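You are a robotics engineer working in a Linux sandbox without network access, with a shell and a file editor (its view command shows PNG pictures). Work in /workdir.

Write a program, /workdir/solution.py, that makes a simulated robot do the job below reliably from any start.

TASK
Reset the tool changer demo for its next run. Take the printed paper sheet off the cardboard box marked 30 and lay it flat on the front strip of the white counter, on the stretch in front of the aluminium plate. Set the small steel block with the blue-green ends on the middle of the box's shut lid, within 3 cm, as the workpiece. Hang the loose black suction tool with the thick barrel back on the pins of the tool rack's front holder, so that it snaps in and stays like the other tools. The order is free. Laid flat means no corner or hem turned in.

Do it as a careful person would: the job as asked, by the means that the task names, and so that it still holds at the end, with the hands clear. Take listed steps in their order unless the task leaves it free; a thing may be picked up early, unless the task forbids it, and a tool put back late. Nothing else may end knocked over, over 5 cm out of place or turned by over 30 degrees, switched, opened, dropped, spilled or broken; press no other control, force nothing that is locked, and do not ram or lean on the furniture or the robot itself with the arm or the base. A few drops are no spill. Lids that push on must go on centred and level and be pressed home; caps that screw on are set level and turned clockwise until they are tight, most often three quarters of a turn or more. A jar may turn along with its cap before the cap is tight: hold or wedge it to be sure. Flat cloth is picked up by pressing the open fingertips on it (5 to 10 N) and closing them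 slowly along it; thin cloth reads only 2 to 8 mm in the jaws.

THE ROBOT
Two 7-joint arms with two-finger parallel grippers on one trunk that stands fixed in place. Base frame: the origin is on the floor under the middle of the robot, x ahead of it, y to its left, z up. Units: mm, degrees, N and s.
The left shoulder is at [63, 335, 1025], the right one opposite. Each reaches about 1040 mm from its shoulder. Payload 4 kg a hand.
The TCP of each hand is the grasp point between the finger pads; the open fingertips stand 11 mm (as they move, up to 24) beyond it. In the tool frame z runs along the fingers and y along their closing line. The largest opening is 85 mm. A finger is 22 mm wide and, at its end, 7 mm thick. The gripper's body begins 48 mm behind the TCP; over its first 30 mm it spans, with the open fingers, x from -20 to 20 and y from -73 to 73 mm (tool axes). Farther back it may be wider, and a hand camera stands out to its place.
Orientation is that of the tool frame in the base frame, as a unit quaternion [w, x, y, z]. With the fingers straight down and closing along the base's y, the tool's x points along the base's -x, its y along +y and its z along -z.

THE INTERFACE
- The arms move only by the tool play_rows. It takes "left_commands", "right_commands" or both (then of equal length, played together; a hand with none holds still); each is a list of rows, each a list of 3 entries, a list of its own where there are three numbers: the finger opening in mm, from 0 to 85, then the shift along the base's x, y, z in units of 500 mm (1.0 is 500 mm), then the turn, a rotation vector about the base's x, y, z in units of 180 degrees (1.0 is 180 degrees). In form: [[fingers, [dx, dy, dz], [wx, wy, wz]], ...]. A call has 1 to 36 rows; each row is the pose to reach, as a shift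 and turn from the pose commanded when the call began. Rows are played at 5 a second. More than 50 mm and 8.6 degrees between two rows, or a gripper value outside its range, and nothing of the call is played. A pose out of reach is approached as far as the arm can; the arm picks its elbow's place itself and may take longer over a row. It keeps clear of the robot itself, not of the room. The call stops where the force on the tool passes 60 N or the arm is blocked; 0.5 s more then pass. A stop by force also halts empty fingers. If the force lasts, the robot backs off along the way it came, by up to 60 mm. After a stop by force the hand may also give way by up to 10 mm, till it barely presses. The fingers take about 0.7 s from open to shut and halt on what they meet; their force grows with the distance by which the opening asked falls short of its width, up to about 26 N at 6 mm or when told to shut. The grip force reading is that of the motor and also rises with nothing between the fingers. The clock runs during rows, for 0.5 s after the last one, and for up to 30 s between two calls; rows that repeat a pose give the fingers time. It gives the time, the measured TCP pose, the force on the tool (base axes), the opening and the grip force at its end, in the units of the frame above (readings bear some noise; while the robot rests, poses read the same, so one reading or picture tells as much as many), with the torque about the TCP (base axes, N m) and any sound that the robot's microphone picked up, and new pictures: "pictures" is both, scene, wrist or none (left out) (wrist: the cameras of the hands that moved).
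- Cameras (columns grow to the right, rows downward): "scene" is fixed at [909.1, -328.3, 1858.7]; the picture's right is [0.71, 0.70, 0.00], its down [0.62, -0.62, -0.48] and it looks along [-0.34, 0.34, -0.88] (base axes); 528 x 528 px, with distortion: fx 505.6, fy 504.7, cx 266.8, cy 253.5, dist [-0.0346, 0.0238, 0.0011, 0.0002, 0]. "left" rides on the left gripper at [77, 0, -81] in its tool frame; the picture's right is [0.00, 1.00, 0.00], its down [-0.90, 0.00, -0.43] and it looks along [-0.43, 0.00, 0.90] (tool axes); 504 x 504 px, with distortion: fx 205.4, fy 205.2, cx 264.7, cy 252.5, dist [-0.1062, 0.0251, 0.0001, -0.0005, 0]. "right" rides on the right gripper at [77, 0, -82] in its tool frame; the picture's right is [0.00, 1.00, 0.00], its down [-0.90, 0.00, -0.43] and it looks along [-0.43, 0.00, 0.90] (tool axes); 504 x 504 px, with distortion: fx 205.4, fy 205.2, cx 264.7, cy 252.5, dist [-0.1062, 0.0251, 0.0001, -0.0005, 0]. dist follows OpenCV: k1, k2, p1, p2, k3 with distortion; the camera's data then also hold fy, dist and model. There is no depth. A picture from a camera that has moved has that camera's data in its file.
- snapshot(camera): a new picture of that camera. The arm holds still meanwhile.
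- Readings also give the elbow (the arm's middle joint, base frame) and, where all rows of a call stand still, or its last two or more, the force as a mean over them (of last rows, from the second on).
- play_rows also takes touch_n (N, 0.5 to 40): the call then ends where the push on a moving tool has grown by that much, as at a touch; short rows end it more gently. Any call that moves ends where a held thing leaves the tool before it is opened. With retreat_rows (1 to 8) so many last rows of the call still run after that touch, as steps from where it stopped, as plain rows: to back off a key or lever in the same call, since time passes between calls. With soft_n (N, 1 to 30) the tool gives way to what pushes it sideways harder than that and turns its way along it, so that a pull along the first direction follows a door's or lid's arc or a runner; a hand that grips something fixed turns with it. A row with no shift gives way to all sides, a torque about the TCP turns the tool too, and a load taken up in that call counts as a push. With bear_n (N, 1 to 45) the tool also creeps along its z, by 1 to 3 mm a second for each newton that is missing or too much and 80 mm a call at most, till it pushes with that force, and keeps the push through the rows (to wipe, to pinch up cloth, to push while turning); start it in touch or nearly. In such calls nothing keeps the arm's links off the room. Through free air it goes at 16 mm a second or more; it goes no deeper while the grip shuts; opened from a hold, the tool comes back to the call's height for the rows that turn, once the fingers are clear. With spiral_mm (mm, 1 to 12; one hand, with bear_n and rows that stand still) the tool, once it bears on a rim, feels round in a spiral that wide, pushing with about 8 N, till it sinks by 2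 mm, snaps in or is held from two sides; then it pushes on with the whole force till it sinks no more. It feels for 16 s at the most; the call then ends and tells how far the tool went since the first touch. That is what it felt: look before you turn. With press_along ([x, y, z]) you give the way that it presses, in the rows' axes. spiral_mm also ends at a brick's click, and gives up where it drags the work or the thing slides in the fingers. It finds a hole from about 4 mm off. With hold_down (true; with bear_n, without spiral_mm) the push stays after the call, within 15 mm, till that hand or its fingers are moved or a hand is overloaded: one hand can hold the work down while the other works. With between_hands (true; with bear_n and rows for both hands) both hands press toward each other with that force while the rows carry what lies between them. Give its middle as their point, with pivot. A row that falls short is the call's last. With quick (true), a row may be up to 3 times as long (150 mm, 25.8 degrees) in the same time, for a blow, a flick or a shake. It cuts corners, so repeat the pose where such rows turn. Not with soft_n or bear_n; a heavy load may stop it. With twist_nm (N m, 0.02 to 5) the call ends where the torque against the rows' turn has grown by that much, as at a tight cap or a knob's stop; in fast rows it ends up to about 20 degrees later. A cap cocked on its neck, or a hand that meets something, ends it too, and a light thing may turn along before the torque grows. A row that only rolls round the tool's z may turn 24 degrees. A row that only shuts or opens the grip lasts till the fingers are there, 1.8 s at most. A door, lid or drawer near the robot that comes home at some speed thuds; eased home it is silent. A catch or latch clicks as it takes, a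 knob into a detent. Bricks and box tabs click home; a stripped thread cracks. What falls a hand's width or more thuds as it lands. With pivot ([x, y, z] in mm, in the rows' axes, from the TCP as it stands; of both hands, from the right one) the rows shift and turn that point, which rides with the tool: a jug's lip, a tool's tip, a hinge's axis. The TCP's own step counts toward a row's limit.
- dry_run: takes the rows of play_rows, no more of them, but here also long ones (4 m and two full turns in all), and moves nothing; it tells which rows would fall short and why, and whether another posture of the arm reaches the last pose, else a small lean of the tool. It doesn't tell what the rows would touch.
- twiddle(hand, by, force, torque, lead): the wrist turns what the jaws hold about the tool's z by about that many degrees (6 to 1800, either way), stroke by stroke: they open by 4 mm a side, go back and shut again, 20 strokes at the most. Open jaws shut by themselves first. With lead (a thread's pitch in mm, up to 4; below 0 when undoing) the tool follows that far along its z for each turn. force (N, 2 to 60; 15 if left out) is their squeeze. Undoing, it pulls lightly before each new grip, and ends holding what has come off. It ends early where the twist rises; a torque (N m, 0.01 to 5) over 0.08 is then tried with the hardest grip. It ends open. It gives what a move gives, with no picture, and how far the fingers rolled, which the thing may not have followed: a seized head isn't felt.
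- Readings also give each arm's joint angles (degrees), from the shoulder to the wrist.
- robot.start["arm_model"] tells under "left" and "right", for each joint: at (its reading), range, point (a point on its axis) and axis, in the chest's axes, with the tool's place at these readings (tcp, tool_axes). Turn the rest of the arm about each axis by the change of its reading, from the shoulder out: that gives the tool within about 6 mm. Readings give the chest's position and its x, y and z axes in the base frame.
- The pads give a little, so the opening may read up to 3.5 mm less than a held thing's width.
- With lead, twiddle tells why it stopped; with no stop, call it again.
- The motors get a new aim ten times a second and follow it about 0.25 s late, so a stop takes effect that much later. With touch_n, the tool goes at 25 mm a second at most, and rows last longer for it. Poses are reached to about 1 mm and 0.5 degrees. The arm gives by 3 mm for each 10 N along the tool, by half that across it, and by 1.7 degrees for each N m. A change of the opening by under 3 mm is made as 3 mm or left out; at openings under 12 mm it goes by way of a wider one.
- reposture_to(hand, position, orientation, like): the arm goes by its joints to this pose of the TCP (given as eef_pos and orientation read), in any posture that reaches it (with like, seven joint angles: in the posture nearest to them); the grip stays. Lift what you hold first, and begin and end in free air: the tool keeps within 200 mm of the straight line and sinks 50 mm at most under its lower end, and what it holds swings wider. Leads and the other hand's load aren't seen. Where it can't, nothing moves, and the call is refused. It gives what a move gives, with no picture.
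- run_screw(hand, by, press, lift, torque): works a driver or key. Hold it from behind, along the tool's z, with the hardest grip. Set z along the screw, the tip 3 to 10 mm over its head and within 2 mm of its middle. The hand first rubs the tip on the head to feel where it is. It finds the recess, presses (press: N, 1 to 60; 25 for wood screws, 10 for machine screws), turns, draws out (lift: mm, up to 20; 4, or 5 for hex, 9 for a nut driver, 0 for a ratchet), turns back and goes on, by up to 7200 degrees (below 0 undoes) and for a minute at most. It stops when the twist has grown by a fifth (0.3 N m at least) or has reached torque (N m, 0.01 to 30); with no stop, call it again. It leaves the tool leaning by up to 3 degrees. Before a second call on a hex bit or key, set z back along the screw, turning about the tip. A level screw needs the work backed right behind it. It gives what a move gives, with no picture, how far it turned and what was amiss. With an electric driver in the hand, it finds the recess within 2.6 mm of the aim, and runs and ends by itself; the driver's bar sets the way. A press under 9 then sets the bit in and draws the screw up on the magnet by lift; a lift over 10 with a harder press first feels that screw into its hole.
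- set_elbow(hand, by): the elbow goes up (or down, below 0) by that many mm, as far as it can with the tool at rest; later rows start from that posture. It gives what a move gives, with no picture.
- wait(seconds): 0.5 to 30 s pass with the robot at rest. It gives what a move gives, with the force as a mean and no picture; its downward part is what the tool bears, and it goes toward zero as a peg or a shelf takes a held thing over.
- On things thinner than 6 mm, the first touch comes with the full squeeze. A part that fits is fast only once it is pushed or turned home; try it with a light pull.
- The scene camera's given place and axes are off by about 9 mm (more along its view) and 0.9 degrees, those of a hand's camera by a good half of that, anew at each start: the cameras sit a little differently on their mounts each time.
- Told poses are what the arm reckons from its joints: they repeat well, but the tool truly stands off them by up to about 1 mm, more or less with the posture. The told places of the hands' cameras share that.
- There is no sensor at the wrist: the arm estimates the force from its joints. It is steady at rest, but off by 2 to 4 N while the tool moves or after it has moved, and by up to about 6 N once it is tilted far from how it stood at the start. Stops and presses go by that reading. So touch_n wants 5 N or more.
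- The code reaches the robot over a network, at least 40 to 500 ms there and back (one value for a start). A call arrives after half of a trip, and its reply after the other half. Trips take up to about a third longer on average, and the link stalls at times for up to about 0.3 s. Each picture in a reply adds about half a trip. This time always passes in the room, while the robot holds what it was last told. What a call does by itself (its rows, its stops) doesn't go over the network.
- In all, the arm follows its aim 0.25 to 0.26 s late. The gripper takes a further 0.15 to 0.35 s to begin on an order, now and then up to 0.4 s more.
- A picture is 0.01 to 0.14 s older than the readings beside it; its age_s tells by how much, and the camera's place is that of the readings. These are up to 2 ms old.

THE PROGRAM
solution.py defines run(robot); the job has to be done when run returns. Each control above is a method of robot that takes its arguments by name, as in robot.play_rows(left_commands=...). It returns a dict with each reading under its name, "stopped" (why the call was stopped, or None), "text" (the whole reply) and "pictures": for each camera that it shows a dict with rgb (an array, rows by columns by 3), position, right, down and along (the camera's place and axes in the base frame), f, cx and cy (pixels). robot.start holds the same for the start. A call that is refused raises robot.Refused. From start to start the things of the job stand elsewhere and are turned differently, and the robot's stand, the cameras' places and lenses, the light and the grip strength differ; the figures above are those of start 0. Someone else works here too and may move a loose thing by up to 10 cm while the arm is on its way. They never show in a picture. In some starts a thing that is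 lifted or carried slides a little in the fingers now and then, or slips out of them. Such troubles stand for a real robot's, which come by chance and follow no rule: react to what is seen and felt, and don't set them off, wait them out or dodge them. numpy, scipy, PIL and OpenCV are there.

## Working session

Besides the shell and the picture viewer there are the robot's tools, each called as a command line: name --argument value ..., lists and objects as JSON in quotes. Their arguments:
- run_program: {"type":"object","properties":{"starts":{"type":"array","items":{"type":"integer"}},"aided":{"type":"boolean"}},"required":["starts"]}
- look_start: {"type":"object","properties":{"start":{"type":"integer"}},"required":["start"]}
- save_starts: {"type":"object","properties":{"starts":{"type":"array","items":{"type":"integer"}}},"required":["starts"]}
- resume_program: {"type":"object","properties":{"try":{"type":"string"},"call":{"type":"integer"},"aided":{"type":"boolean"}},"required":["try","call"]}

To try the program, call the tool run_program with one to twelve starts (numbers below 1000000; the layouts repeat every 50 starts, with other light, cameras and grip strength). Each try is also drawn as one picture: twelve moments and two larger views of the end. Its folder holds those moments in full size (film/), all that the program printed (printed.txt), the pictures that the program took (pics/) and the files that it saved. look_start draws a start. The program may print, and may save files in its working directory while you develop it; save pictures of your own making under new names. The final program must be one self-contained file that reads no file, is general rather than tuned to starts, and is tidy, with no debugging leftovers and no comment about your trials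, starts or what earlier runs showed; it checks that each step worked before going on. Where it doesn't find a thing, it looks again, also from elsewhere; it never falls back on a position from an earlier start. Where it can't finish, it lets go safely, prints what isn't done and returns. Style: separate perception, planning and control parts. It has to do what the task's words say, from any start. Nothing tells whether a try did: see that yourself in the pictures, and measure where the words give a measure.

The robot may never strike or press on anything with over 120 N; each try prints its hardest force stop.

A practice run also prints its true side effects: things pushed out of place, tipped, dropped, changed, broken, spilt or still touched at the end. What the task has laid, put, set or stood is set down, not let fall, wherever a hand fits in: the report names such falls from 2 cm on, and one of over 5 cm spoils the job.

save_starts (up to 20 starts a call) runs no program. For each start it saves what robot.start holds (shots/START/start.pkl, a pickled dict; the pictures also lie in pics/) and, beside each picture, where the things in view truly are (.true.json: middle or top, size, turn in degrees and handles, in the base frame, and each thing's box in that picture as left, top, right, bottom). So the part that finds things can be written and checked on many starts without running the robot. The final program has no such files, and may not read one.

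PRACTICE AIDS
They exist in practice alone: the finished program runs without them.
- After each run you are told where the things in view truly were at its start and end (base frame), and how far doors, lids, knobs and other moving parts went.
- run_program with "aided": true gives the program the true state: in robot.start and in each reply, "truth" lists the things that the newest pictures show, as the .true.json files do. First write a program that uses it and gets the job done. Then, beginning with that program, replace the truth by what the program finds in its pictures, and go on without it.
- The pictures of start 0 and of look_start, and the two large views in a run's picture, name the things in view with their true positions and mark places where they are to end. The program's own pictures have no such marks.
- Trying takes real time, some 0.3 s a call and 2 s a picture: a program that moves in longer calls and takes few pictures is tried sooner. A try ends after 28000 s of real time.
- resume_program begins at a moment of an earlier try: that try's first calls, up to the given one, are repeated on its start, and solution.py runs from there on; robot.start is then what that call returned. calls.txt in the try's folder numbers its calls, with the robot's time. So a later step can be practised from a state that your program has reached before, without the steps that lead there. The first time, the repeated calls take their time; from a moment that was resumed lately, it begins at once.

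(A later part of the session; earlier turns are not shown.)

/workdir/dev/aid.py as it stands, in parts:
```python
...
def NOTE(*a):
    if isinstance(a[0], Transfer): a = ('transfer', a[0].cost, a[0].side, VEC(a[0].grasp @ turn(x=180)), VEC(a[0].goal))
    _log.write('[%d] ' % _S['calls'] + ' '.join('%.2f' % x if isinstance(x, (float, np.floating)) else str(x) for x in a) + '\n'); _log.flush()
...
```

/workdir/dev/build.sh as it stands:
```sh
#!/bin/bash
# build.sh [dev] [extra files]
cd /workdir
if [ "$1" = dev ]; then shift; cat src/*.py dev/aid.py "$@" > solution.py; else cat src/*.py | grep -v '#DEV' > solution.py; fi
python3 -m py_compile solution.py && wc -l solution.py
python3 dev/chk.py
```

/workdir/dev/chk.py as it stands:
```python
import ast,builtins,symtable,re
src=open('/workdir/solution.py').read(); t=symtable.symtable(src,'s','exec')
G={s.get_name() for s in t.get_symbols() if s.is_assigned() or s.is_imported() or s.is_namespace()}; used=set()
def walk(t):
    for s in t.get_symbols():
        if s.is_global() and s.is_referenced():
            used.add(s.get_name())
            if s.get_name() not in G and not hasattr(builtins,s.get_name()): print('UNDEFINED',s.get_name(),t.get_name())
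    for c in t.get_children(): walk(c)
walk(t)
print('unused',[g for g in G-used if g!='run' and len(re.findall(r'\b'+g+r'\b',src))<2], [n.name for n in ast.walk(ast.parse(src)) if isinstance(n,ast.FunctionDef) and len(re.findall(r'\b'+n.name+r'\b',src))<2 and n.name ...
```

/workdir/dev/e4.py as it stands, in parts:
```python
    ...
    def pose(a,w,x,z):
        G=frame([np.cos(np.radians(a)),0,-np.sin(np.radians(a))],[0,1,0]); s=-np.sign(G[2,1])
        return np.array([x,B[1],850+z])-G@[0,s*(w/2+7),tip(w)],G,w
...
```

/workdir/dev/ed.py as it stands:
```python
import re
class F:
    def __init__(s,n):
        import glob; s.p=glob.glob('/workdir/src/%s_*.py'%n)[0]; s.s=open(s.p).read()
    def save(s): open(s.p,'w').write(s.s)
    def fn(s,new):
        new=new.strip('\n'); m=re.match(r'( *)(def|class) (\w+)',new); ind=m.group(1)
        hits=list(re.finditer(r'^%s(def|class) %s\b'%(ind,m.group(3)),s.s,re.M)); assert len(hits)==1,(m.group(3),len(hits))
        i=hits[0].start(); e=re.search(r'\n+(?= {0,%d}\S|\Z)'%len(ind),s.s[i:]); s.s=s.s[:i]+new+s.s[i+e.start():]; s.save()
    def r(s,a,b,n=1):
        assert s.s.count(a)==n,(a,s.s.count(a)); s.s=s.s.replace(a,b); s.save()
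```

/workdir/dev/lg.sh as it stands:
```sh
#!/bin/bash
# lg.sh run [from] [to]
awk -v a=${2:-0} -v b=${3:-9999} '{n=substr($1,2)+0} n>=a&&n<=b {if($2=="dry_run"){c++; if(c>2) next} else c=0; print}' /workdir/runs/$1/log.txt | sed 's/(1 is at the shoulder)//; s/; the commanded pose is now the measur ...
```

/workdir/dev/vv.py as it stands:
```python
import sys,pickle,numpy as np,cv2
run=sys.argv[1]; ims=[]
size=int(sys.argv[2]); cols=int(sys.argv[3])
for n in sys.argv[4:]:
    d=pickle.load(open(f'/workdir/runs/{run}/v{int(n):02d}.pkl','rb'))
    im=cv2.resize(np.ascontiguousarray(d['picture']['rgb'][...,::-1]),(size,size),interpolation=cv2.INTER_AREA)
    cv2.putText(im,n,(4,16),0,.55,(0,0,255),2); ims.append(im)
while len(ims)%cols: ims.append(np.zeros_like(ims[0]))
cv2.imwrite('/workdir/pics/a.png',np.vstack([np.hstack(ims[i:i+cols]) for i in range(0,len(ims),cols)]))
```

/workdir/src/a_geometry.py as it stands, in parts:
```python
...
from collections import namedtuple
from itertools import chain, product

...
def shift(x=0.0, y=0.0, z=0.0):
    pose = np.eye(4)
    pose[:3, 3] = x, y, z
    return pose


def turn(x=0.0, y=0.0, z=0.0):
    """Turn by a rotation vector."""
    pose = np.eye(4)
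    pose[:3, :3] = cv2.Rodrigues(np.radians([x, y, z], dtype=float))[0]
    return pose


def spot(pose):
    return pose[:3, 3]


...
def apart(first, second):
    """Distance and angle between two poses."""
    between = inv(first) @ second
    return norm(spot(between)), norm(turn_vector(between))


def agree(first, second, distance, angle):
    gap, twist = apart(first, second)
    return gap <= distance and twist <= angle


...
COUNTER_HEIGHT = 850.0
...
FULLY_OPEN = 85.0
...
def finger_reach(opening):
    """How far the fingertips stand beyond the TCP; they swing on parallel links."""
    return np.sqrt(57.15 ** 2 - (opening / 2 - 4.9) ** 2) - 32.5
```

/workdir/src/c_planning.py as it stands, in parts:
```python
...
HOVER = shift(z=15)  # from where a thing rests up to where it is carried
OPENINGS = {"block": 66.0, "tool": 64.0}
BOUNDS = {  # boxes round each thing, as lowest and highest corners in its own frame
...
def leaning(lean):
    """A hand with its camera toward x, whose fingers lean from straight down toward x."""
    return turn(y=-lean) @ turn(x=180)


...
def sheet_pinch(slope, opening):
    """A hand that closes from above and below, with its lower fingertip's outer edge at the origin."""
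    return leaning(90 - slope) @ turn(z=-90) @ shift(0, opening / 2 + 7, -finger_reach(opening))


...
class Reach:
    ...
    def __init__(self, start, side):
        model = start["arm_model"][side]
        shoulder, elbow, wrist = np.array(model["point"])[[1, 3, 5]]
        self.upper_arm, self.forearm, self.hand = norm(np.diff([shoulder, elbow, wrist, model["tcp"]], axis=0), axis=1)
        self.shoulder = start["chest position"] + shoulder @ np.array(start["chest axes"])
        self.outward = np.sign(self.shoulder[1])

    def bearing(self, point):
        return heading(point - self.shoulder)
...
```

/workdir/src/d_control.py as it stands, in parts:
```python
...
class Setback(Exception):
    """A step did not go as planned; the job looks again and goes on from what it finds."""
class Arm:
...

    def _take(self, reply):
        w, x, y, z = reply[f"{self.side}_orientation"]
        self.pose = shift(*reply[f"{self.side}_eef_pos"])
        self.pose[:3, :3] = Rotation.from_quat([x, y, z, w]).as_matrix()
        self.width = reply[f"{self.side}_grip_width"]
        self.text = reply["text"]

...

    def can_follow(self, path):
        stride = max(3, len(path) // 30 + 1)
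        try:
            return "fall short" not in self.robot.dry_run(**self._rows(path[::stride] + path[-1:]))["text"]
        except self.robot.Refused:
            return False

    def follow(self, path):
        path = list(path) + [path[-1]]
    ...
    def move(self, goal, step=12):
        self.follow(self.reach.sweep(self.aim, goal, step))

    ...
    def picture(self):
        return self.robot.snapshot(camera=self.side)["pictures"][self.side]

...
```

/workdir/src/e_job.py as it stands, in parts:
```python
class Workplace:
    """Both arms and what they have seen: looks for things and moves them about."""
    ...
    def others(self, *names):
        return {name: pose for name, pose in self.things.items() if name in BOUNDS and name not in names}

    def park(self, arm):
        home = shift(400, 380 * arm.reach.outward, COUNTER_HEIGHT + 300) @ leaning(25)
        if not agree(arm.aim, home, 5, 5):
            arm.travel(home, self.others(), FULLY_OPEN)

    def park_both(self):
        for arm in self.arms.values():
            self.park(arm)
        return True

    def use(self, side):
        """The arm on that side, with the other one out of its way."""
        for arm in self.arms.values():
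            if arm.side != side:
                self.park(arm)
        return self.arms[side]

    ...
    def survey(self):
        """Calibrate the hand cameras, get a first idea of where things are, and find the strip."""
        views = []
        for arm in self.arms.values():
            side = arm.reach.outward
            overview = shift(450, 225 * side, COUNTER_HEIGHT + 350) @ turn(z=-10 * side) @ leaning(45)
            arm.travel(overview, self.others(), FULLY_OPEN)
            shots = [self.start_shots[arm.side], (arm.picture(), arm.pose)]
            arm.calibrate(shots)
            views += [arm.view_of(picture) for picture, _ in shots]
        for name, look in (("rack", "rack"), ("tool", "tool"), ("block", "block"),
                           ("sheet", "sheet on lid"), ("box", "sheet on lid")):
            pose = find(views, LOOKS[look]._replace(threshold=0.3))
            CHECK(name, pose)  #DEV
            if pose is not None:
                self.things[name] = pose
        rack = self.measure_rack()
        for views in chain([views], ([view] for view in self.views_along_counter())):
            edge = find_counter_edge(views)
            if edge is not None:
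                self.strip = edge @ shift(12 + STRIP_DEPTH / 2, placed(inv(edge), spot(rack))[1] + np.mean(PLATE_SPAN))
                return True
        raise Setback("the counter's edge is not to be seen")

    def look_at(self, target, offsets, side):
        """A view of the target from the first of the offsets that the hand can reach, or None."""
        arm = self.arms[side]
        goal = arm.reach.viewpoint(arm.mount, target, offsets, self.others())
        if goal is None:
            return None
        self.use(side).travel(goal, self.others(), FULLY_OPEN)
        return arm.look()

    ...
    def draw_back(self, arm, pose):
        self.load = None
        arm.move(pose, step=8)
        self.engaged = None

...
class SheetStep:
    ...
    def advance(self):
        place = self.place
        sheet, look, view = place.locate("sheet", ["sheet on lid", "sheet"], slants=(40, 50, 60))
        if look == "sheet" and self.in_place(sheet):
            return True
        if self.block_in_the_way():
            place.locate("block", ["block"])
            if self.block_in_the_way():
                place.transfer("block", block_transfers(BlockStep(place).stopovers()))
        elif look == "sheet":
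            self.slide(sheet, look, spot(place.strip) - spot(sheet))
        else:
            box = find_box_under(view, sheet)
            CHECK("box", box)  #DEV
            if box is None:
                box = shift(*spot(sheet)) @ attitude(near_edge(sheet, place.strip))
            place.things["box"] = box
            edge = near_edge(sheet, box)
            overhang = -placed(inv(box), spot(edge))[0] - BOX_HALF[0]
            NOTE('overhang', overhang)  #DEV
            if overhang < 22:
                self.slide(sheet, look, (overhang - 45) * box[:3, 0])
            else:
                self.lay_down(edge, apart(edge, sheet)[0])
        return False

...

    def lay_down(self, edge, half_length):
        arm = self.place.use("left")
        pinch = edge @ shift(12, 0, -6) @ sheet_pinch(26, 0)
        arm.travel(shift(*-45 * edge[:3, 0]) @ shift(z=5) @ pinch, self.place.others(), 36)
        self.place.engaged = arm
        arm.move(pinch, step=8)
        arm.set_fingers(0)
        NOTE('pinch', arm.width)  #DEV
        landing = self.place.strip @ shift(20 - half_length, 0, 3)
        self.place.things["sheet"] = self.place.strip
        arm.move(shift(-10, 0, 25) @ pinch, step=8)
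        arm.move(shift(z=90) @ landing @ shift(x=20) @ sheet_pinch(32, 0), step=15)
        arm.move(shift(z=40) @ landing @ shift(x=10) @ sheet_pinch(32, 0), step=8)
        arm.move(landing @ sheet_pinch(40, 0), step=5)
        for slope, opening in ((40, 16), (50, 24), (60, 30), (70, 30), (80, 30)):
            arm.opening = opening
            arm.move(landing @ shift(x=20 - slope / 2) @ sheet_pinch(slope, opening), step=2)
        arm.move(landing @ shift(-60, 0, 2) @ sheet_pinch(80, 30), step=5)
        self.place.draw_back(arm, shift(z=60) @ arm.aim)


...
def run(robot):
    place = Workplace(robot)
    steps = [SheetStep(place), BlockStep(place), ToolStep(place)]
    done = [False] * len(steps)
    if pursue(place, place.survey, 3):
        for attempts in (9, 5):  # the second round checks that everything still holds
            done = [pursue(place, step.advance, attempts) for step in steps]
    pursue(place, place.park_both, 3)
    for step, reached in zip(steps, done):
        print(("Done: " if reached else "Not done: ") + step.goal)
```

```bash
cd /workdir; sed 's/\.//g; s/  */ /g' runs/021_start37/joints.txt
```

```text
[2] left [ 450 225 1200] [ -4 -18 -15 108 -4 44 -0] [ -73 326 1424] w 853
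[5] right [ 450 -225 1200] [-80 -40 -38 108 -60 76 53] [ 5 -62 1344] w 853
[8] left [ 400 380 1150] [ -8 -14 4 104 -4 65 13] [ -41 322 1433] w 853
[10] right [ 683 -189 1122] [-116 -43 -86 100 -93 54 68] [ 178 -64 1329] w 853
[13] right [ 685 -155 1022] [-112 -74 -75 76 -57 64 18] [ 206 50 1132] w 853
[16] right [ 701 -169 1011] [-127 -70 -81 53 -52 84 14] [ 292 -8 1164] w 853
[19] right [ 699 -175 1026] [-118 -81 -73 60 -43 74 20] [ 250 40 1088] w 853
[22] right [ 400 -380 1149] [-100 -29 -45 103 -41 83 56] [ 88 -125 1391] w 853
[24] left [642 87 983] [ -4 32 -36 119 -25 -31 36] [ 280 353 1383] w 853
[27] left [706 47 987] [ 64 53 72 77 -52 49 5] [ 215 30 1276] w 605
[29] left [740 47 945] [ 59 57 68 72 -55 48 5] [ 253 30 1247] w 605
[30] left [741 46 940] [ 59 58 68 73 -56 47 6] [ 253 26 1243] w 605
[31] left [741 46 940] [ 59 58 68 73 -56 46 6] [ 253 27 1243] w 609
[32] left [694 46 939] [ 66 54 69 83 -57 42 9] [ 210 19 1265] w 611
[33] left [693 46 962] [ 66 53 71 81 -54 46 7] [ 207 24 1273] w 605
[35] left [578 99 979] [ 2 21 -27 122 -34 -15 38] [ 209 330 1418] w 853
[38] left [681 42 987] [ 67 49 70 81 -48 46 3] [ 195 36 1294] w 605
[40] left [715 43 946] [ 62 54 65 77 -51 44 4] [ 232 33 1269] w 605
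[41] left [716 43 940] [ 62 55 66 78 -53 43 6] [ 231 28 1262] w 605
[42] left [716 43 940] [ 62 55 66 78 -53 43 6] [ 231 28 1263] w 611
[43] left [691 43 940] [ 65 52 66 83 -53 40 7] [ 209 27 1276] w 611
[44] left [690 43 963] [ 66 51 67 81 -50 44 5] [ 206 32 1284] w 605
[46] left [575 96 979] [ 2 21 -27 123 -34 -15 39] [ 209 330 1418] w 853
[49] left [589 49 934] [ 91 61 74 124 -161 25 12] [ 62 -40 1226] w 359
[50] left [635 46 929] [ 86 64 74 118 -153 26 3] [ 99 -50 1201] w 359
[51] left [635 46 929] [ 86 64 74 118 -153 26 3] [ 99 -50 1201] w 00
[52] left [625 46 954] [ 88 60 76 119 -150 24 4] [ 85 -37 1229] w 00
[53] left [474 1 962] [109 95 120 122 -92 62 -74] [-59 -72 983] w 00
[54] left [464 2 912] [ 102 115 134 125 -100 82 -82] [ -3 -44 842] w 00
[55] left [456 1 874] [ 103 111 127 124 -100 83 -80] [-13 -54 868] w 00
[56] left [462 1 880] [104 108 124 123 -99 79 -78] [-19 -61 891] w 160
[57] left [465 2 884] [ 99 99 123 118 -94 85 -74] [ 13 -83 955] w 239
[58] left [468 2 885] [ 93 92 121 111 -90 91 -73] [ 53 -91 1006] w 300
[59] left [468 2 883] [ 88 87 118 103 -86 97 -73] [ 92 -89 1041] w 300
[60] left [468 1 881] [ 83 80 109 95 -80 98 -74] [ 124 -80 1095] w 300
[61] left [428 1 882] [ 88 80 111 101 -78 98 -74] [ 86 -84 1095] w 300
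[62] left [429 1 942] [ 89 71 112 96 -71 98 -76] [ 83 -70 1154] w 300
```

```bash
cd /workdir/dev; dev=1; ./lg.sh 021_start37 25; python3 - <<'E'
from ed import F
d=F('d')
d.r('''    def set_fingers(''','''    def reposture(self, goal, like):
        """In free air: go to the goal by the joints, into the posture nearest to the given one."""
        x, y, z, w = Rotation.from_matrix(goal[:3, :3]).as_quat().tolist()
        self._arrive(goal, self.robot.reposture_to(
            hand=self.side, position=spot(goal).tolist(), orientation=[w, x, y, z], like=list(like)))

    def set_fingers(''')
d.fn('''
    def follow(self, path):
        path = list(path) + [path[-1]]
        for first in range(0, len(path), 36):
            part = path[first:first + 36]
            self._arrive(part[-1], self.robot.play_rows(**self._rows(part)))
''')
d.r('''    def _rows(''','''    def _arrive(self, goal, reply):
        self._take(reply)
        fell_short = "out of reach" in self.text and not agree(self.pose, goal, 2, 1)
        self.aim = self.pose if reply["stopped"] or fell_short else goal
        if reply["stopped"] or not agree(self.aim, goal, 8, 4):
            raise Setback(reply["stopped"] or "a pose was out of reach")

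    def _rows(''')
d.r('''        self.text = reply''','''        self.joints = np.array(reply[f"{self.side}_joint angles"])
        self.text = reply''')
E
cat > x1.py <<'E'
def _run(robot):
    place = Workplace(robot); REST=(0,-15,0,105,0,65,0)
    def home(arm): return shift(400, 380 * arm.reach.outward, COUNTER_HEIGHT + 300) @ leaning(25)
    for arm in place.arms.values():
        arm.reposture(home(arm),REST); NOTE(arm.joints, arm.text[:80], apart(arm.aim,arm.pose))
    arm=place.arms['left']
    for dx,dy in ((-50,-100),(-50,0),(0,0),(50,0),(50,-100)):
      for like in ((20,0,0,125,0,-40,-60),(20,0,0,125,90,40,-170),None):
        try:
            edge=shift(705+dx,145+dy,918); strip=shift(555+dx,100+dy,850)
            pinch = edge @ shift(12, 0, -6) @ sheet_pinch(26, 0); F=np.eye(4) if like else turn(z=180)
            arm.reposture(shift(-100,0,150)@pinch@F,like or (20,0,0,125,90,40,0)); J=[arm.joints]
            arm.move(pinch@F,30); J+=[arm.joints]
            landing = strip @ shift(20 - 53.5, 0, 20)
            arm.move(shift(z=90) @ landing @ shift(x=20) @ sheet_pinch(32, 0)@F, step=15); arm.set_fingers(0)
            arm.move(landing @ sheet_pinch(40, 0)@F, step=7); J+=[arm.joints]
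            arm.move(landing @ shift(-20, 0, 2) @ sheet_pinch(80, 30)@F, step=2)
            arm.move(landing @ shift(-60, 0, 200) @ sheet_pinch(80, 30)@F, step=15); J+=[arm.joints]
            NOTE(dx,dy,*[j.round().astype(int) for j in J])
        except (Setback,robot.Refused) as e:
            NOTE(dx,dy,'fail',str(e)[:150]); arm.move(shift(z=1100-arm.aim[2,3])@arm.aim)
        arm.reposture(home(arm),REST)
E
cd ..; dev/build.sh dev dev/x1.py
```

```text
[25] see sheet pic 8 [0.71, 0.67] [744.1 46.5 918. ] yaw 0.10 err [-0.9 1.5 0. ] 
[25] see box None pic 8 [0.14]
[25] overhang -2.00
[28] there sheet on lid 0.67 1.21 0.41
[30] press 2.68
[36] see sheet pic 10 [0.65] [719.5 42.6 918. ] yaw -3.58 err [-1.5 0.6 0. ] 
[36] see box pic 10 [0.72] [740.9 45.6 918. ] yaw -0.45 err [-4.1 0.6 0. ] (-90.0, None)
[36] overhang 19.26
[39] there sheet on lid 0.67 0.92 0.12
[41] press 2.68
[47] see sheet pic 12 [0.64] [694.6 41.5 918. ] yaw -4.06 err [-1.4 0.5 3. ] 
[47] see box pic 12 [0.72] [740.7 44.8 918. ] yaw 0.51 err [-4.3 -0.2 0. ] (-90.0, None)
[47] overhang 43.99
[51] pinch 0.00
[62] >> [[-175.0, 175.0], [-126.0, 126.0], [-175.0, 175.0], [2.0, 145.0], [-175.0, 175.0], [-117.0, 117.0], [-175.0, 175.0]]
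[62] cpu 9.37
1310 solution.py
unused [] []
```

run_program --starts '[4]' --aided true

```text
start 4: the program ran to its end; ended at 455 s after 117 calls; force stops 0; side effects: none; picture: runs/022_start4/film.png
truly, at the start (base frame, mm): printed paper sheet middle [845.0, 145.0, 918.0], its own corners [[791.0, 227.0, 918.0], [792.0, 63.0, 920.0], [899.0, 63.0, 918.0], [898.0, 228.0, 919.0]], 100% lying open; counter front strip top [605.0, 170.0, 850.0], turned -90.0 degrees; small sample block middle [534.0, -396.0, 859.0], turned 79.0 degrees; box top top [846.0, 145.0, 918.0], turned -90.0 degrees; front tool holder middle [873.0, -40.0, 1028.0], turned 87.0 degrees
truly, at the end (base frame, mm): printed paper sheet middle [845.0, 145.0, 918.0], its own corners [[791.0, 227.0, 918.0], [792.0, 63.0, 920.0], [899.0, 63.0, 918.0], [898.0, 228.0, 919.0]], 100% lying open; counter front strip top [605.0, 170.0, 850.0], turned -90.0 degrees; small sample block middle [534.0, -396.0, 859.0], turned 79.0 degrees; box top top [846.0, 145.0, 918.0], turned -90.0 degrees; front tool holder middle [873.0, -40.0, 1028.0], turned 87.0 degrees; demo flyer middle [585.0, -630.0, 850.0], its own corners [[500.0, -727.0, 850.0], [647.0, -742.0, 850.0], [669.0, -533.0, 850.0], [522.0, -518.0, 850.0]], 100% lying open
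truly, parts that move: white cardboard box lid turns from 0 (shut) to 165 (open) degrees: -0 at the start, -0 to -0 on the way, -0 at the end; dark laptop right key slides from 0 (shut) to 2 (open) mm: -0 at the start, -0 to -0 on the way, -0 at the end; dark laptop end key slides from 0 (shut) to 2 (open) mm: -0 at the start, -0 to -0 on the way, -0 at the end; dark laptop down key slides from 0 (shut) to 2 (open) mm: -0 at the start, -0 to -0 on the way, -0 at the end; dark laptop pgdn key slides from 0 (shut) to 2 (open) mm: -0 at the start, -0 to -0 on the way, -0 at the end; dark laptop up key slides from 0 (shut) to 2 (open) mm: -0 at the start, -0 to -0 on the way, -0 at the end; middle cupboard right door turns from 0 (shut) to 100 (open) degrees: 0 at the start, 0 to 0 on the way, 0 at the end; dark laptop shift key slides from 0 (shut) to 2 (open) mm: -0 at the start, -0 to -0 on the way, -0 at the end
```

```bash
cd /workdir; dev/lg.sh 022_start4; grep -c . runs/022_start4/joints.txt; awk '{print}' runs/022_start4/calls.txt | head -12
```

```text
[1] [ -1.1 -14. 8.9 104.3 -2.3 65.1 10.8] clock: 7.9
left_eef_pos: [399.9, 380.2, 1150.1]
left_orientation: [-0.001, 0.977 (np.float64(0.24494897427826198), np.float64(0.24101288540873259))
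[2] [ -1.2 -14. 9. 104.3 -2.5 65. 10.9] clock: 15.6
left_eef_pos: [399.9, 380.1, 1149.9]
left_orientation: [0.0, 0.977, (np.float64(0.8062257748297457), np.float64(0.16743523381714184))
[9] -50 -100 [ 18 24 -48 115 -81 -65 -33] [ 17 48 -38 110 -56 -68 -48] [ 32 45 -48 120 -81 -74 -53] [ 8 36 -74 72 -136 -92 15]
[11] -50 -100 fail it found no way there; nothing moved
[20] -50 -100 [ 31 20 -29 115 96 56 -34] [ 28 43 -22 111 122 58 -54] [ 41 39 -32 120 97 63 -55] [ 13 30 -59 72 35 88 22]
[28] -50 0 [ 65 8 27 128 -72 -33 -44] [ 43 38 18 124 -32 -41 -88] [ 68 29 17 138 -62 -36 -79] [ 14 12 -28 85 -167 -76 47]
[36] -50 0 [ -79 -29 -94 126 0 -8 -122] [-115 -50 -125 122 2 -32 -135] [ -93 -37 -130 136 -31 -19 -110] [-108 -16 -127 85 -10 76 -110]
[44] -50 0 [ 8 12 -38 126 106 46 -38] [ 8 42 -32 122 135 61 -58] [ 25 36 -41 136 108 65 -63] [-12 24 -72 84 32 83 30]
[52] 0 0 [ 69 15 42 123 -62 -23 -52] [ 41 41 20 115 -29 -35 -89] [ 65 32 23 132 -54 -30 -80] [ 79 31 81 80 -30 84 -92]
[60] 0 0 [ 93 30 81 123 13 -9 -135] [ 65 54 59 116 10 -30 -146] [ 87 41 56 133 -11 -16 -128] [ 53 17 29 79 -4 77 -114]
[68] 0 0 [ 6 17 -35 120 110 44 -36] [ 6 45 -30 114 137 55 -53] [ 20 37 -38 130 112 60 -56] [ -8 30 -70 77 37 86 32]
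[76] 50 0 [ 69 23 51 116 -47 -13 -69] [ 39 44 23 106 -26 -29 -92] [ 62 35 28 126 -47 -23 -83] [ 64 31 64 71 -26 84 -96]
[84] 50 0 [ 81 32 72 116 24 -8 -146] [ 59 56 57 107 14 -26 -150] [ 81 45 58 126 12 -15 -148] [ 30 22 2 70 4 79 -119]
[92] 50 0 [ 6 21 -33 113 111 41 -32] [ 4 48 -31 105 136 50 -47] [ 15 39 -37 124 115 56 -51] [ -3 34 -63 68 38 88 37]
[100] 50 -100 [ 5 37 -58 103 -72 -66 -22] [ 8 58 -48 94 -52 -64 -31] [ 17 53 -55 110 -72 -74 -38] [ 12 46 -75 55 -124 -100 26]
[108] 50 -100 [ 86 39 69 105 28 3 -160] [ 68 60 58 97 6 -12 -150] [ 88 50 57 112 -2 1 -144] [ 47 31 19 56 -4 85 -122]
[116] 50 -100 [ 26 27 -23 103 100 48 -27] [ 23 49 -19 95 122 47 -45] [ 34 41 -26 110 101 53 -45] [ 16 38 -51 55 37 92 34]
[117] cpu 1.11
116
1 7.9 s reposture_to
2 15.6 s reposture_to
3 23.1 s reposture_to
4 25.4 s play_rows
5 29.0 s play_rows
6 31.2 s play_rows
7 34.8 s play_rows
8 37.4 s play_rows
9 41.1 s play_rows
10 51.1 s reposture_to
11 53.4 s play_rows
12 54.8 s reposture_to
```

```bash
cd /workdir/dev; python3 - <<'E'
from ed import F
a=F('a')
a.r("from itertools import chain, product","from contextlib import suppress\nfrom itertools import chain, islice, product")
c=F('c')
c.r("return leaning(90 - slope) @ turn(z=-90) @ shift(0, opening / 2 + 7, -finger_reach(opening))","return leaning(90 - slope) @ turn(z=90) @ shift(0, -opening / 2 - 7, -finger_reach(opening))")
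c.r('''OPENINGS = {''','''FREE_HEIGHT = COUNTER_HEIGHT + 300  # above everything on the counter
REST_POSTURE = (0, -15, 0, 105, 0, 65, 0)  # joint angles with the elbow up and the wrist untwisted
OPENINGS = {''')
c.r('''        self.outward = np.sign(self.shoulder[1])
''','''        self.outward = np.sign(self.shoulder[1])
        self.home = shift(400, 380 * self.outward, FREE_HEIGHT) @ leaning(25)
''')
d=F('d')
d.r('''    def _take(''','''    def _call(self, control, **arguments):
        try:
            return getattr(self.robot, control)(**arguments)
        except self.robot.Refused as refusal:
            raise Setback(f"{control} was refused: {refusal}") from refusal

    def _take(''')
d.fn('''
    def can_follow(self, path):
        stride = max(3, len(path) // 30 + 1)
        try:
            return "fall short" not in self._call("dry_run", **self._rows(path[::stride] + path[-1:]))["text"]
        except Setback:
            return False
''')
d.r("self.robot.play_rows(**self._rows(part))",'self._call("play_rows", **self._rows(part))')
d.r('self.robot.snapshot(camera=self.side)','self._call("snapshot", camera=self.side)')
d.fn('''
    def travel(self, goal, things, opening=FULLY_OPEN):
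        """Take the empty hand to the goal, round the things in the way."""
        def free_way():
            routes = self.reach.routes(self.aim, goal, max(self.width, opening), things)
            return next(filter(self.can_follow, islice(routes, 6)), None)

        path = free_way()
        if path is None:
            self.unwind()
            path = free_way()
        if path is None:
            raise Setback(f"no free way for the {self.side} hand")
        self.opening = opening
        self.follow(path)
''')
d.fn('''
    def reposture(self):
        """Draw the hand into free air and go home by the joints, which undoes any twist of the arm."""
        x, _, z = spot(self.aim)
        with suppress(Setback):
            self.move(shift(min(0, 450 - x), 0, max(0, FREE_HEIGHT - z)) @ self.aim, step=25)
        if self.pose[2, 3] > FREE_HEIGHT - 60:
            home = self.reach.home
            orientation = np.roll(Rotation.from_matrix(home[:3, :3]).as_quat(), 1)
            with suppress(Setback):
                self._arrive(home, self._call("reposture_to", hand=self.side, position=spot(home).tolist(),
                                              orientation=orientation.tolist(), like=list(REST_POSTURE)))

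    def park(self, things):
        if not agree(self.aim, self.reach.home, 5, 5):
            self.travel(self.reach.home, things)
            if np.abs(self.joints - REST_POSTURE).max() > 45:
                self.unwind()
''')
d.r("def reposture(self)","def unwind(self)")
e=F('e')
e.r('''    def park(self, arm):
        home = shift(400, 380 * arm.reach.outward, COUNTER_HEIGHT + 300) @ leaning(25)
        if not agree(arm.aim, home, 5, 5):
            arm.travel(home, self.others(), FULLY_OPEN)

''','')
e.r("self.park(arm)","arm.park(self.others())",2)
e.r("            arm.travel(overview, self.others(), FULLY_OPEN)\n","            arm.unwind()\n            arm.travel(overview, self.others())\n")
e.r("travel(goal, self.others(), FULLY_OPEN)","travel(goal, self.others())")
e.r("(overhang - 45)","(overhang - 38)")
e.r('''                self.lay_down(edge, apart(edge, sheet)[0])
''','''                self.lay_down(self.pinch(edge), apart(edge, sheet)[0])
''')
e.fn('''
    def lay_down(self, arm, half_length):
        """Let the far edge touch first, lower the held edge, then roll the fingers out from under it."""
        landing = self.place.strip @ shift(15 - half_length, 0, 3)
        self.place.things["sheet"] = self.place.strip @ shift(x=60)
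        arm.move(shift(-10, 0, 25) @ arm.aim, step=8)
        arm.move(landing @ shift(20, 0, 90) @ sheet_pinch(30, 0), step=15)
        arm.move(landing @ shift(10, 0, 40) @ sheet_pinch(30, 0), step=8)
        arm.move(landing @ sheet_pinch(40, 0), step=5)
        for slope, opening in ((40, 16), (50, 24), (60, 30), (70, 30), (80, 30)):
            arm.opening = opening
            arm.move(landing @ shift(x=20 - slope / 2) @ sheet_pinch(slope, opening), step=2)
        arm.move(landing @ shift(-60, 0, 2) @ sheet_pinch(80, 30), step=5)
        self.place.draw_back(arm, shift(z=60) @ arm.aim)
''')
e.r('''    def lay_down(''','''    def pinch(self, edge):
        """Scoop up the overhanging edge with the lower finger while the upper one comes down on it."""
        arm = self.place.use("left")
        arm.park(self.place.others())
        arm.travel(edge @ shift(-35, 0, -28) @ sheet_pinch(26, 46), self.place.others(), 46)
        self.place.engaged = arm
        for depth, opening in ((32, 46), (20, 30), (12, 14), (6, 0)):
            arm.opening = opening
            arm.move(edge @ shift(13, 0, -depth) @ sheet_pinch(26, opening), step=8)
        arm.set_fingers(0)
        NOTE('pinch', arm.width)  #DEV
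        if arm.width < 0.4:
            arm.set_fingers(30)
            arm.move(shift(*-35 * edge[:3, 0]) @ arm.aim)
            raise Setback("the sheet is not in the fingers")
        return arm

    def lay_down(''')
e.r("for attempts in (9, 5)","for attempts in (12, 6)")
E
cd ..; dev/build.sh dev
```

```text
1323 solution.py
unused [] []
```

run_program --starts '[37,0,9,43,32]' --aided true

```text
start 37: the program ran to its end; ended at 498 s after 244 calls; force stops 0; side effects: none; picture: runs/023_start37/film.png
truly, at the start (base frame, mm): printed paper sheet middle [745.0, 45.0, 918.0], its own corners [[691.0, 128.0, 918.0], [692.0, -37.0, 920.0], [799.0, -37.0, 918.0], [798.0, 128.0, 919.0]], 100% lying open; counter front strip top [505.0, 70.0, 850.0], turned -90.0 degrees; small sample block middle [450.0, -438.0, 859.0], turned 96.0 degrees; box top top [746.0, 45.0, 918.0], turned -90.0 degrees; front tool holder middle [773.0, -140.0, 1028.0], turned 87.0 degrees; suction tool middle [670.0, -316.0, 874.0], turned -90.0 degrees
truly, at the end (base frame, mm): printed paper sheet middle [516.0, -1.0, 850.0], its own corners [[465.0, 83.0, 850.0], [461.0, -82.0, 854.0], [568.0, -85.0, 850.0], [572.0, 80.0, 851.0]], 100% lying open; counter front strip top [505.0, 70.0, 850.0], turned -90.0 degrees; small sample block middle [744.0, 46.0, 927.0], turned 180.0 degrees; box top top [745.0, 45.0, 918.0], turned -90.0 degrees; front tool holder middle [773.0, -140.0, 1028.0], turned 87.0 degrees; suction tool middle [770.0, -192.0, 1026.0], turned 88.0 degrees; grey laptop network plug middle [695.0, -527.0, 862.0], turned 1.0 degrees
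truly, parts that move: white cardboard box lid turns from 0 (shut) to 165 (open) degrees: -0 at the start, -0 to -0 on the way, -0 at the end; grey laptop ctrl key slides from 0 (shut) to 2 (open) mm: -0 at the start, -0 to -0 on the way, -0 at the end; dark laptop right key slides from 0 (shut) to 2 (open) mm: -0 at the start, -0 to -0 on the way, -0 at the end; grey laptop caps key slides from 0 (shut) to 2 (open) mm: -0 at the start, -0 to -0 on the way, -0 at the end; grey laptop grave key slides from 0 (shut) to 2 (open) mm: -0 at the start, -0 to -0 on the way, -0 at the end; dark laptop end key slides from 0 (shut) to 2 (open) mm: -0 at the start, -0 to -0 on the way, -0 at the end; dark laptop down key slides from 0 (shut) to 2 (open) mm: -0 at the start, -0 to -0 on the way, -0 at the end; dark laptop pgdn key slides from 0 (shut) to 2 (open) mm: -0 at the start, -0 to -0 on the way, -0 at the end
Setback: a pose was out of reach.
Setback: the block is no longer where it was.
Done: the sheet is laid flat on the counter's front strip
Done: the block is set on the middle of the box's lid
Done: the suction tool is snapped onto the rack's front holder

start 0: the program ran to its end; ended at 407 s after 220 calls; force stops 0; side effects: none; picture: runs/023_start0/film.png
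truly, at the start (base frame, mm): printed paper sheet middle [795.0, 145.0, 918.0], its own corners [[741.0, 228.0, 918.0], [742.0, 63.0, 920.0], [849.0, 63.0, 918.0], [848.0, 228.0, 919.0]], 100% lying open; counter front strip top [555.0, 170.0, 850.0], turned -90.0 degrees; small sample block middle [452.0, 1.0, 859.0], turned -173.0 degrees; box top top [796.0, 145.0, 918.0], turned -90.0 degrees; front tool holder middle [823.0, -40.0, 1028.0], turned 87.0 degrees
truly, at the end (base frame, mm): printed paper sheet middle [493.0, 95.0, 851.0], its own corners [[439.0, 177.0, 850.0], [441.0, 13.0, 857.0], [547.0, 13.0, 850.0], [545.0, 178.0, 851.0]], 100% lying open; counter front strip top [555.0, 170.0, 850.0], turned -90.0 degrees; small sample block middle [797.0, 145.0, 927.0], turned -179.0 degrees; box top top [795.0, 146.0, 918.0], turned -90.0 degrees; front tool holder middle [823.0, -40.0, 1028.0], turned 87.0 degrees; demo flyer middle [535.0, -630.0, 850.0], its own corners [[450.0, -727.0, 850.0], [598.0, -742.0, 850.0], [620.0, -533.0, 850.0], [472.0, -518.0, 850.0]], 100% lying open
truly, parts that move: white cardboard box lid turns from 0 (shut) to 165 (open) degrees: -0 at the start, -0 to -0 on the way, -0 at the end; grey laptop ctrl key slides from 0 (shut) to 2 (open) mm: -0 at the start, -0 to -0 on the way, -0 at the end; grey laptop shift key slides from 0 (shut) to 2 (open) mm: -0 at the start, -0 to -0 on the way, -0 at the end; grey laptop caps key slides from 0 (shut) to 2 (open) mm: -0 at the start, -0 to -0 on the way, -0 at the end; dark laptop right key slides from 0 (shut) to 2 (open) mm: -0 at the start, -0 to -0 on the way, -0 at the end; dark laptop down key slides from 0 (shut) to 2 (open) mm: -0 at the start, -0 to -0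 on the way, -0 at the end; dark laptop end key slides from 0 (shut) to 2 (open) mm: -0 at the start, -0 to -0 on the way, -0 at the end; dark laptop up key slides from 0 (shut) to 2 (open) mm: -0 at the start, -0 to -0 on the way, -0 at the end
Done: the sheet is laid flat on the counter's front strip
Done: the block is set on the middle of the box's lid
Done: the suction tool is snapped onto the rack's front holder

start 9: the program ran to its end; ended at 562 s after 321 calls; force stops 0; side effects: none; picture: runs/023_start9/film.png
truly, at the start (base frame, mm): printed paper sheet middle [795.0, 95.0, 918.0], its own corners [[741.0, 177.0, 918.0], [742.0, 13.0, 920.0], [849.0, 13.0, 918.0], [848.0, 178.0, 919.0]], 100% lying open; counter front strip top [555.0, 120.0, 850.0], turned -90.0 degrees; small sample block middle [790.0, -220.0, 859.0], turned -90.0 degrees; box top top [796.0, 95.0, 918.0], turned -90.0 degrees; front tool holder middle [823.0, -90.0, 1028.0], turned 87.0 degrees
truly, at the end (base frame, mm): printed paper sheet middle [565.0, 49.0, 850.0], its own corners [[511.0, 132.0, 850.0], [511.0, -33.0, 852.0], [618.0, -33.0, 850.0], [618.0, 132.0, 851.0]], 100% lying open; counter front strip top [555.0, 120.0, 850.0], turned -90.0 degrees; small sample block middle [790.0, -220.0, 859.0], turned -90.0 degrees; box top top [795.0, 95.0, 918.0], turned -90.0 degrees; front tool holder middle [823.0, -90.0, 1028.0], turned 87.0 degrees; demo flyer middle [535.0, -680.0, 850.0], its own corners [[450.0, -777.0, 850.0], [597.0, -792.0, 850.0], [619.0, -583.0, 850.0], [472.0, -568.0, 850.0]], 100% lying open
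truly, parts that move: white cardboard box lid turns from 0 (shut) to 165 (open) degrees: -0 at the start, -0 to -0 on the way, -0 at the end; grey laptop ctrl key slides from 0 (shut) to 2 (open) mm: -0 at the start, -0 to -0 on the way, -0 at the end; dark laptop right key slides from 0 (shut) to 2 (open) mm: -0 at the start, -0 to -0 on the way, -0 at the end; dark laptop down key slides from 0 (shut) to 2 (open) mm: -0 at the start, -0 to -0 on the way, -0 at the end; dark laptop end key slides from 0 (shut) to 2 (open) mm: -0 at the start, -0 to -0 on the way, -0 at the end; dark laptop up key slides from 0 (shut) to 2 (open) mm: -0 at the start, -0 to -0 on the way, -0 at the end; dark laptop left key slides from 0 (shut) to 2 (open) mm: -0 at the start, -0 to -0 on the way, -0 at the end; dark laptop pgdn key slides from 0 (shut) to 2 (open) mm: -0 at the start, -0 to -0 on the way, -0 at the end
Setback: no hand can take the block where it lies.
Setback: no hand can take the block where it lies.
Setback: no hand can take the block where it lies.
Setback: no hand can take the block where it lies.
Setback: no hand can take the block where it lies.
Setback: no hand can take the block where it lies.
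Setback: no hand can take the block where it lies.
Setback: no hand can take the block where it lies.
Setback: no hand can take the block where it lies.
Setback: no hand can take the block where it lies.
Setback: no hand can take the block where it lies.
Setback: no hand can take the block where it lies.
Setback: no hand can take the block where it lies.
Setback: no hand can take the block where it lies.
Setback: no hand can take the block where it lies.
Setback: no hand can take the block where it lies.
Setback: no hand can take the block where it lies.
Setback: no hand can take the block where it lies.
Done: the sheet is laid flat on the counter's front strip
Not done: the block is set on the middle of the box's lid
Done: the suction tool is snapped onto the rack's front holder

start 43: the program ran to its end; ended at 332 s after 188 calls; force stops 0; side effects: none; picture: runs/023_start43/film.png
truly, at the start (base frame, mm): printed paper sheet middle [745.0, 95.0, 918.0], its own corners [[691.0, 177.0, 918.0], [692.0, 13.0, 920.0], [799.0, 13.0, 918.0], [798.0, 178.0, 919.0]], 100% lying open; counter front strip top [505.0, 120.0, 850.0], turned -90.0 degrees; small sample block middle [403.0, -180.0, 859.0], turned -52.0 degrees; box top top [746.0, 95.0, 918.0], turned -90.0 degrees; front tool holder middle [773.0, -90.0, 1028.0], turned 87.0 degrees
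truly, at the end (base frame, mm): printed paper sheet middle [514.0, 51.0, 850.0], its own corners [[461.0, 134.0, 850.0], [460.0, -31.0, 852.0], [567.0, -32.0, 850.0], [568.0, 133.0, 851.0]], 100% lying open; counter front strip top [505.0, 120.0, 850.0], turned -90.0 degrees; small sample block middle [747.0, 95.0, 927.0], turned 0.0 degrees; box top top [745.0, 95.0, 918.0], turned -90.0 degrees; front tool holder middle [773.0, -90.0, 1028.0], turned 87.0 degrees; grey laptop network plug middle [695.0, -477.0, 862.0], turned 1.0 degrees; demo flyer middle [485.0, -680.0, 850.0], its own corners [[400.0, -777.0, 850.0], [547.0, -792.0, 850.0], [569.0, -583.0, 850.0], [422.0, -568.0, 850.0]], 100% lying open; grey laptop ctrl key middle [722.0, -512.0, 873.0], slid to -0.0 (shut 0.0, open 2.0)
truly, parts that move: white cardboard box lid turns from 0 (shut) to 165 (open) degrees: -0 at the start, -0 to -0 on the way, -0 at the end; grey laptop ctrl key slides from 0 (shut) to 2 (open) mm: -0 at the start, -0 to -0 on the way, -0 at the end; grey laptop caps key slides from 0 (shut) to 2 (open) mm: -0 at the start, -0 to -0 on the way, -0 at the end; grey laptop grave key slides from 0 (shut) to 2 (open) mm: -0 at the start, -0 to -0 on the way, -0 at the end; dark laptop right key slides from 0 (shut) to 2 (open) mm: -0 at the start, -0 to -0 on the way, -0 at the end; dark laptop down key slides from 0 (shut) to 2 (open) mm: -0 at the start, -0 to -0 on the way, -0 at the end; dark laptop end key slides from 0 (shut) to 2 (open) mm: -0 at the start, -0 to -0 on the way, -0 at the end; dark laptop up key slides from 0 (shut) to 2 (open) mm: -0 at the start, -0 to -0 on the way, -0 at the end
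Done: the sheet is laid flat on the counter's front strip
Done: the block is set on the middle of the box's lid
Done: the suction tool is snapped onto the rack's front holder

start 32: the program ran to its end; ended at 434 s after 224 calls; force stops 0; side effects: none; picture: runs/023_start32/film.png
truly, at the start (base frame, mm): printed paper sheet middle [845.0, 45.0, 918.0], its own corners [[791.0, 127.0, 918.0], [792.0, -37.0, 920.0], [899.0, -37.0, 918.0], [898.0, 128.0, 919.0]], 100% lying open; counter front strip top [605.0, 70.0, 850.0], turned -90.0 degrees; small sample block middle [539.0, -222.0, 859.0], turned 102.0 degrees; box top top [846.0, 45.0, 918.0], turned -90.0 degrees; front tool holder middle [873.0, -140.0, 1028.0], turned 87.0 degrees
truly, at the end (base frame, mm): printed paper sheet middle [613.0, -2.0, 850.0], its own corners [[560.0, 81.0, 850.0], [560.0, -84.0, 852.0], [667.0, -84.0, 850.0], [667.0, 81.0, 851.0]], 100% lying open; counter front strip top [605.0, 70.0, 850.0], turned -90.0 degrees; small sample block middle [845.0, 45.0, 927.0], turned 179.0 degrees; box top top [845.0, 45.0, 918.0], turned -90.0 degrees; front tool holder middle [873.0, -140.0, 1028.0], turned 87.0 degrees
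truly, parts that move: white cardboard box lid turns from 0 (shut) to 165 (open) degrees: -0 at the start, -0 to -0 on the way, -0 at the end; dark laptop right key slides from 0 (shut) to 2 (open) mm: -0 at the start, -0 to -0 on the way, -0 at the end; dark laptop end key slides from 0 (shut) to 2 (open) mm: -0 at the start, -0 to -0 on the way, -0 at the end; dark laptop pgdn key slides from 0 (shut) to 2 (open) mm: -0 at the start, -0 to -0 on the way, -0 at the end; dark laptop down key slides from 0 (shut) to 2 (open) mm: -0 at the start, -0 to -0 on the way, -0 at the end; dark laptop up key slides from 0 (shut) to 2 (open) mm: -0 at the start, -0 to -0 on the way, -0 at the end; dark laptop shift key slides from 0 (shut) to 2 (open) mm: -0 at the start, -0 to -0 on the way, -0 at the end; dark laptop left key slides from 0 (shut) to 2 (open) mm: -0 at the start, -0 to -0 on the way, -0 at the end
Setback: the block is no longer where it was.
Setback: stopped in row 4 (left hand): the held thing left the tool; the commanded pose is now the measured one.
Setback: stopped in row 3 (left hand): the held thing left the tool; the commanded pose is now the measured one.
Done: the sheet is laid flat on the counter's front strip
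Done: the block is set on the middle of the box's lid
Done: the suction tool is snapped onto the rack's front holder
```

```bash
cd /workdir; for s in 37 0 9 43 32; do echo == $s; dev/lg.sh 023_start$s | grep -E "overhang|pinch|out of reach|dry_run|feel|snap$|seated|force|thud|down |sheet.* 850. \]" | sed 's/see sheet pic [0-9]* //; s/yaw.*//' | tr '\n' ';' | sed 's/\[[0-9]*\] //g'; echo; done; python3 dev/vv.py 023_start9 504 2 $(grep "see block" runs/023_start9/log.txt | sed -n '2p;$p' | awk '{print $5}')
```

```text
== 37
overhang -2.00;overhang 31.31;pinch 1.70;[0.26, 0.67] [515.5 0.9 850. ] ;play_rows right hand out of reach, approached as far as the arm can: row 30 (row 30: joint 1 at its end ; short by 8.0 mm and 2.0 degrees);>> Setback: a pose was out of reach.;down -3.00 3.23;down 1.00 1.73;down -1.00 2.24;feel 0 -0.16 0.07 14.98;feel 1.20 0.04 0.01 15.04;feel 2.20 0.04 0.08 15.11;feel 3.20 -0.73 -0.52 8.49;play_rows heard: snap;force 19.25;seated [-0.7 0. 1.3 -0.1 0.8 0. ];[0.22, 0.64] [515.3 -0.1 850. ] ;
== 0
down -3.00 3.06;overhang -2.00;overhang 24.54;pinch 1.60;[0.3, 0.69] [492.6 95.4 850. ] ;down -3.00 3.25;down -1.00 2.06;feel 0 0.12 0.18 9.17;force 17.91;play_rows heard: snap;force 23.55;seated [-0.2 0.9 1.5 -0.4 1.1 0.2];[0.27, 0.68] [492.3 95.5 850. ] ;
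== 9
overhang -2.00;overhang 30.27;pinch 1.70;[0.25, 0.74] [566.1 49.7 850. ] ;down -1.00 2.46;feel 0 -0.60 -0.14 9.11;play_rows heard: snap;force 17.73;seated [-0.8 1. 0.9 -0.2 1.1 0.5];[0.34, 0.7] [566.9 49.8 850. ] ;
== 43
overhang -2.00;overhang 31.94;pinch 1.50;[0.28, 0.7] [514.2 51.8 850. ] ;down -3.00 3.05;down -1.00 2.54;feel 0 0.15 0.05 9.41;play_rows heard: snap;force 16.78;seated [-0.4 0.4 1.1 -0.2 0.9 1. ];[0.31, 0.7] [514.3 51.6 850. ] ;
== 32
overhang -2.00;overhang 30.72;pinch 1.20;[0.28, 0.67] [614.4 -0.9 850. ] ;down 16.37 1.70;down -1.00 1.45;down 1.00 3.44;feel 0 -0.01 -0.40 15.53;feel 1.20 0.19 -0.39 15.52;feel 2.20 -0.49 -0.63 9.11;force 19.19;play_rows heard: snap;force 21.98;seated [-0.3 0.4 1. -0.2 1. 0.2];[0.33, 0.74] [614.9 -0.5 850. ] ;
```

View /workdir/pics/a.png

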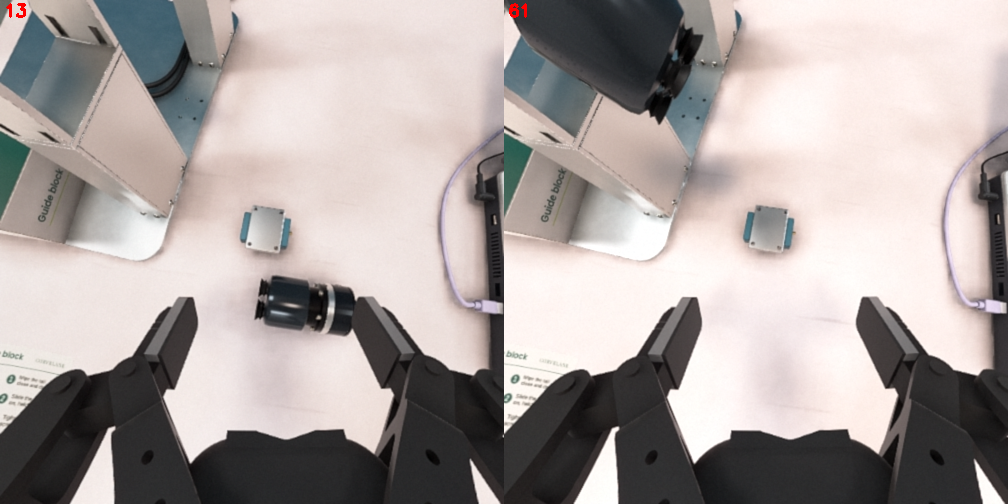

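```bash
cd /workdir; dev/lg.sh 023_start32 75 125; grep -E "^\[(8[0-9]|9[0-9])\]" runs/023_start32/joints.txt | sed 's/\.\([] ]\)/\1/g; s/  */ /g' | cut -d']' -f1,2,5;  dev/lg.sh 023_start0 80 110; grep -E "^\[(9[0-9]|10[0-9])\]" runs/023_start0/joints.txt | sed 's/\.\([] ]\)/\1/g; s/  */ /g' | cut -d']' -f1,2,5; python3 dev/vv.py 023_start0 600 2 17 18
```

```text
[77] there block 0.05 5.52 4.46
[77] >> Setback: the block is no longer where it was.
[80] see box pic 15 [0.7] [846.1 45.6 918. ] yaw -179.70 err [1.1 0.6 0. ] (-90.0, None)
[85] see block pic 16 [0.92] [ 611. -166.8 859. ] yaw -260.11 err [-0. 0.2 0. ] (100.0, 0)
[86] transfer 17.50 left [ 6.3 -0. 27. 54.1 -0. 171.7] [ 846.1 45.6 918. -0. -0. -179.9]
[91] there block 0.81 0.82 0.28
[92] in 0.27 0.10
[93] grip 46.80
[94] play_rows stopped in row 4 (left hand): the held thing left the tool
[94] >> Setback: stopped in row 4 (left hand): the held thing left the tool.
[95] down 16.37 1.70
[98] play_rows stopped in row 3 (left hand): the held thing left the tool
[98] >> Setback: stopped in row 3 (left hand): the held thing left the tool.
[102] see box pic 18 [0.69] [845.8 45.5 918. ] yaw -179.48 err [0.8 0.5 0. ] (-90.0, None)
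[107] see block pic 19 [0.87] [ 615.7 -170.5 859. ] yaw -81.86 err [-0.3 -0.5 0. ] (98.0, 0)
[108] transfer 17.50 left [ -6.3 0. 27. -0. -35. -0. ] [845.8 45.5 918. 0. 0. 0.1]
[113] there block 0.84 1.50 0.17
[114] in 0.63 0.23
[115] grip 46.80
[125] down -1.00 1.45
[82] left [ 400 379 1150] w 85.0
[84] right [ 429 -242 964] w 85.0
[88] right [ 400 -381 1150] w 85.0
[90] left [ 604 -127 926] w 66.3
[92] left [ 610 -161 877] w 66.3
[93] left [ 610 -160 878] w 46.8
[94] left [ 609 -162 895] w 14.8
[95] left [ 610 -162 895] w 0.0
[96] left [ 610 -162 895] w 0.0
[97] left [ 610 -162 895] w 0.0
[98] left [ 610 -161 895] w 3.5
[99] left [ 604 -127 959] w 3.9
[80] pinch 1.60
[94] see sheet pic 14 [0.3, 0.69] [492.6 95.4 850. ] yaw -0.02 err [-0.4 0.4 -1. ] 
[97] see box pic 15 [0.74] [796.3 145.5 918. ] yaw -179.74 err [ 1.3 -0.5 0. ] (-90.0, None)
[102] see block pic 16 [0.79] [484.5 -95.7 859. ] yaw -225.12 err [-1.5 -0.7 0. ] (134.0, 0)
[103] transfer 7.50 left [ 2.8 -0. 26.7 23.5 -0. 178.5] [ 796.3 145.5 918. -0. -0. -179.2]
[108] there block 0.88 1.98 0.70
[109] in 0.88 0.27
[110] grip 46.80
[90] left [402 94 882] w 30.4
[91] left [401 94 943] w 30.4
[93] left [491 168 954] w 85.2
[96] left [649 189 986] w 85.2
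[99] left [ 400 380 1150] w 85.2
[101] right [ 382 -147 966] w 85.2
[105] right [ 400 -380 1150] w 85.2
[107] left [471 -83 934] w 66.4
[109] left [482 -94 877] w 66.4
```

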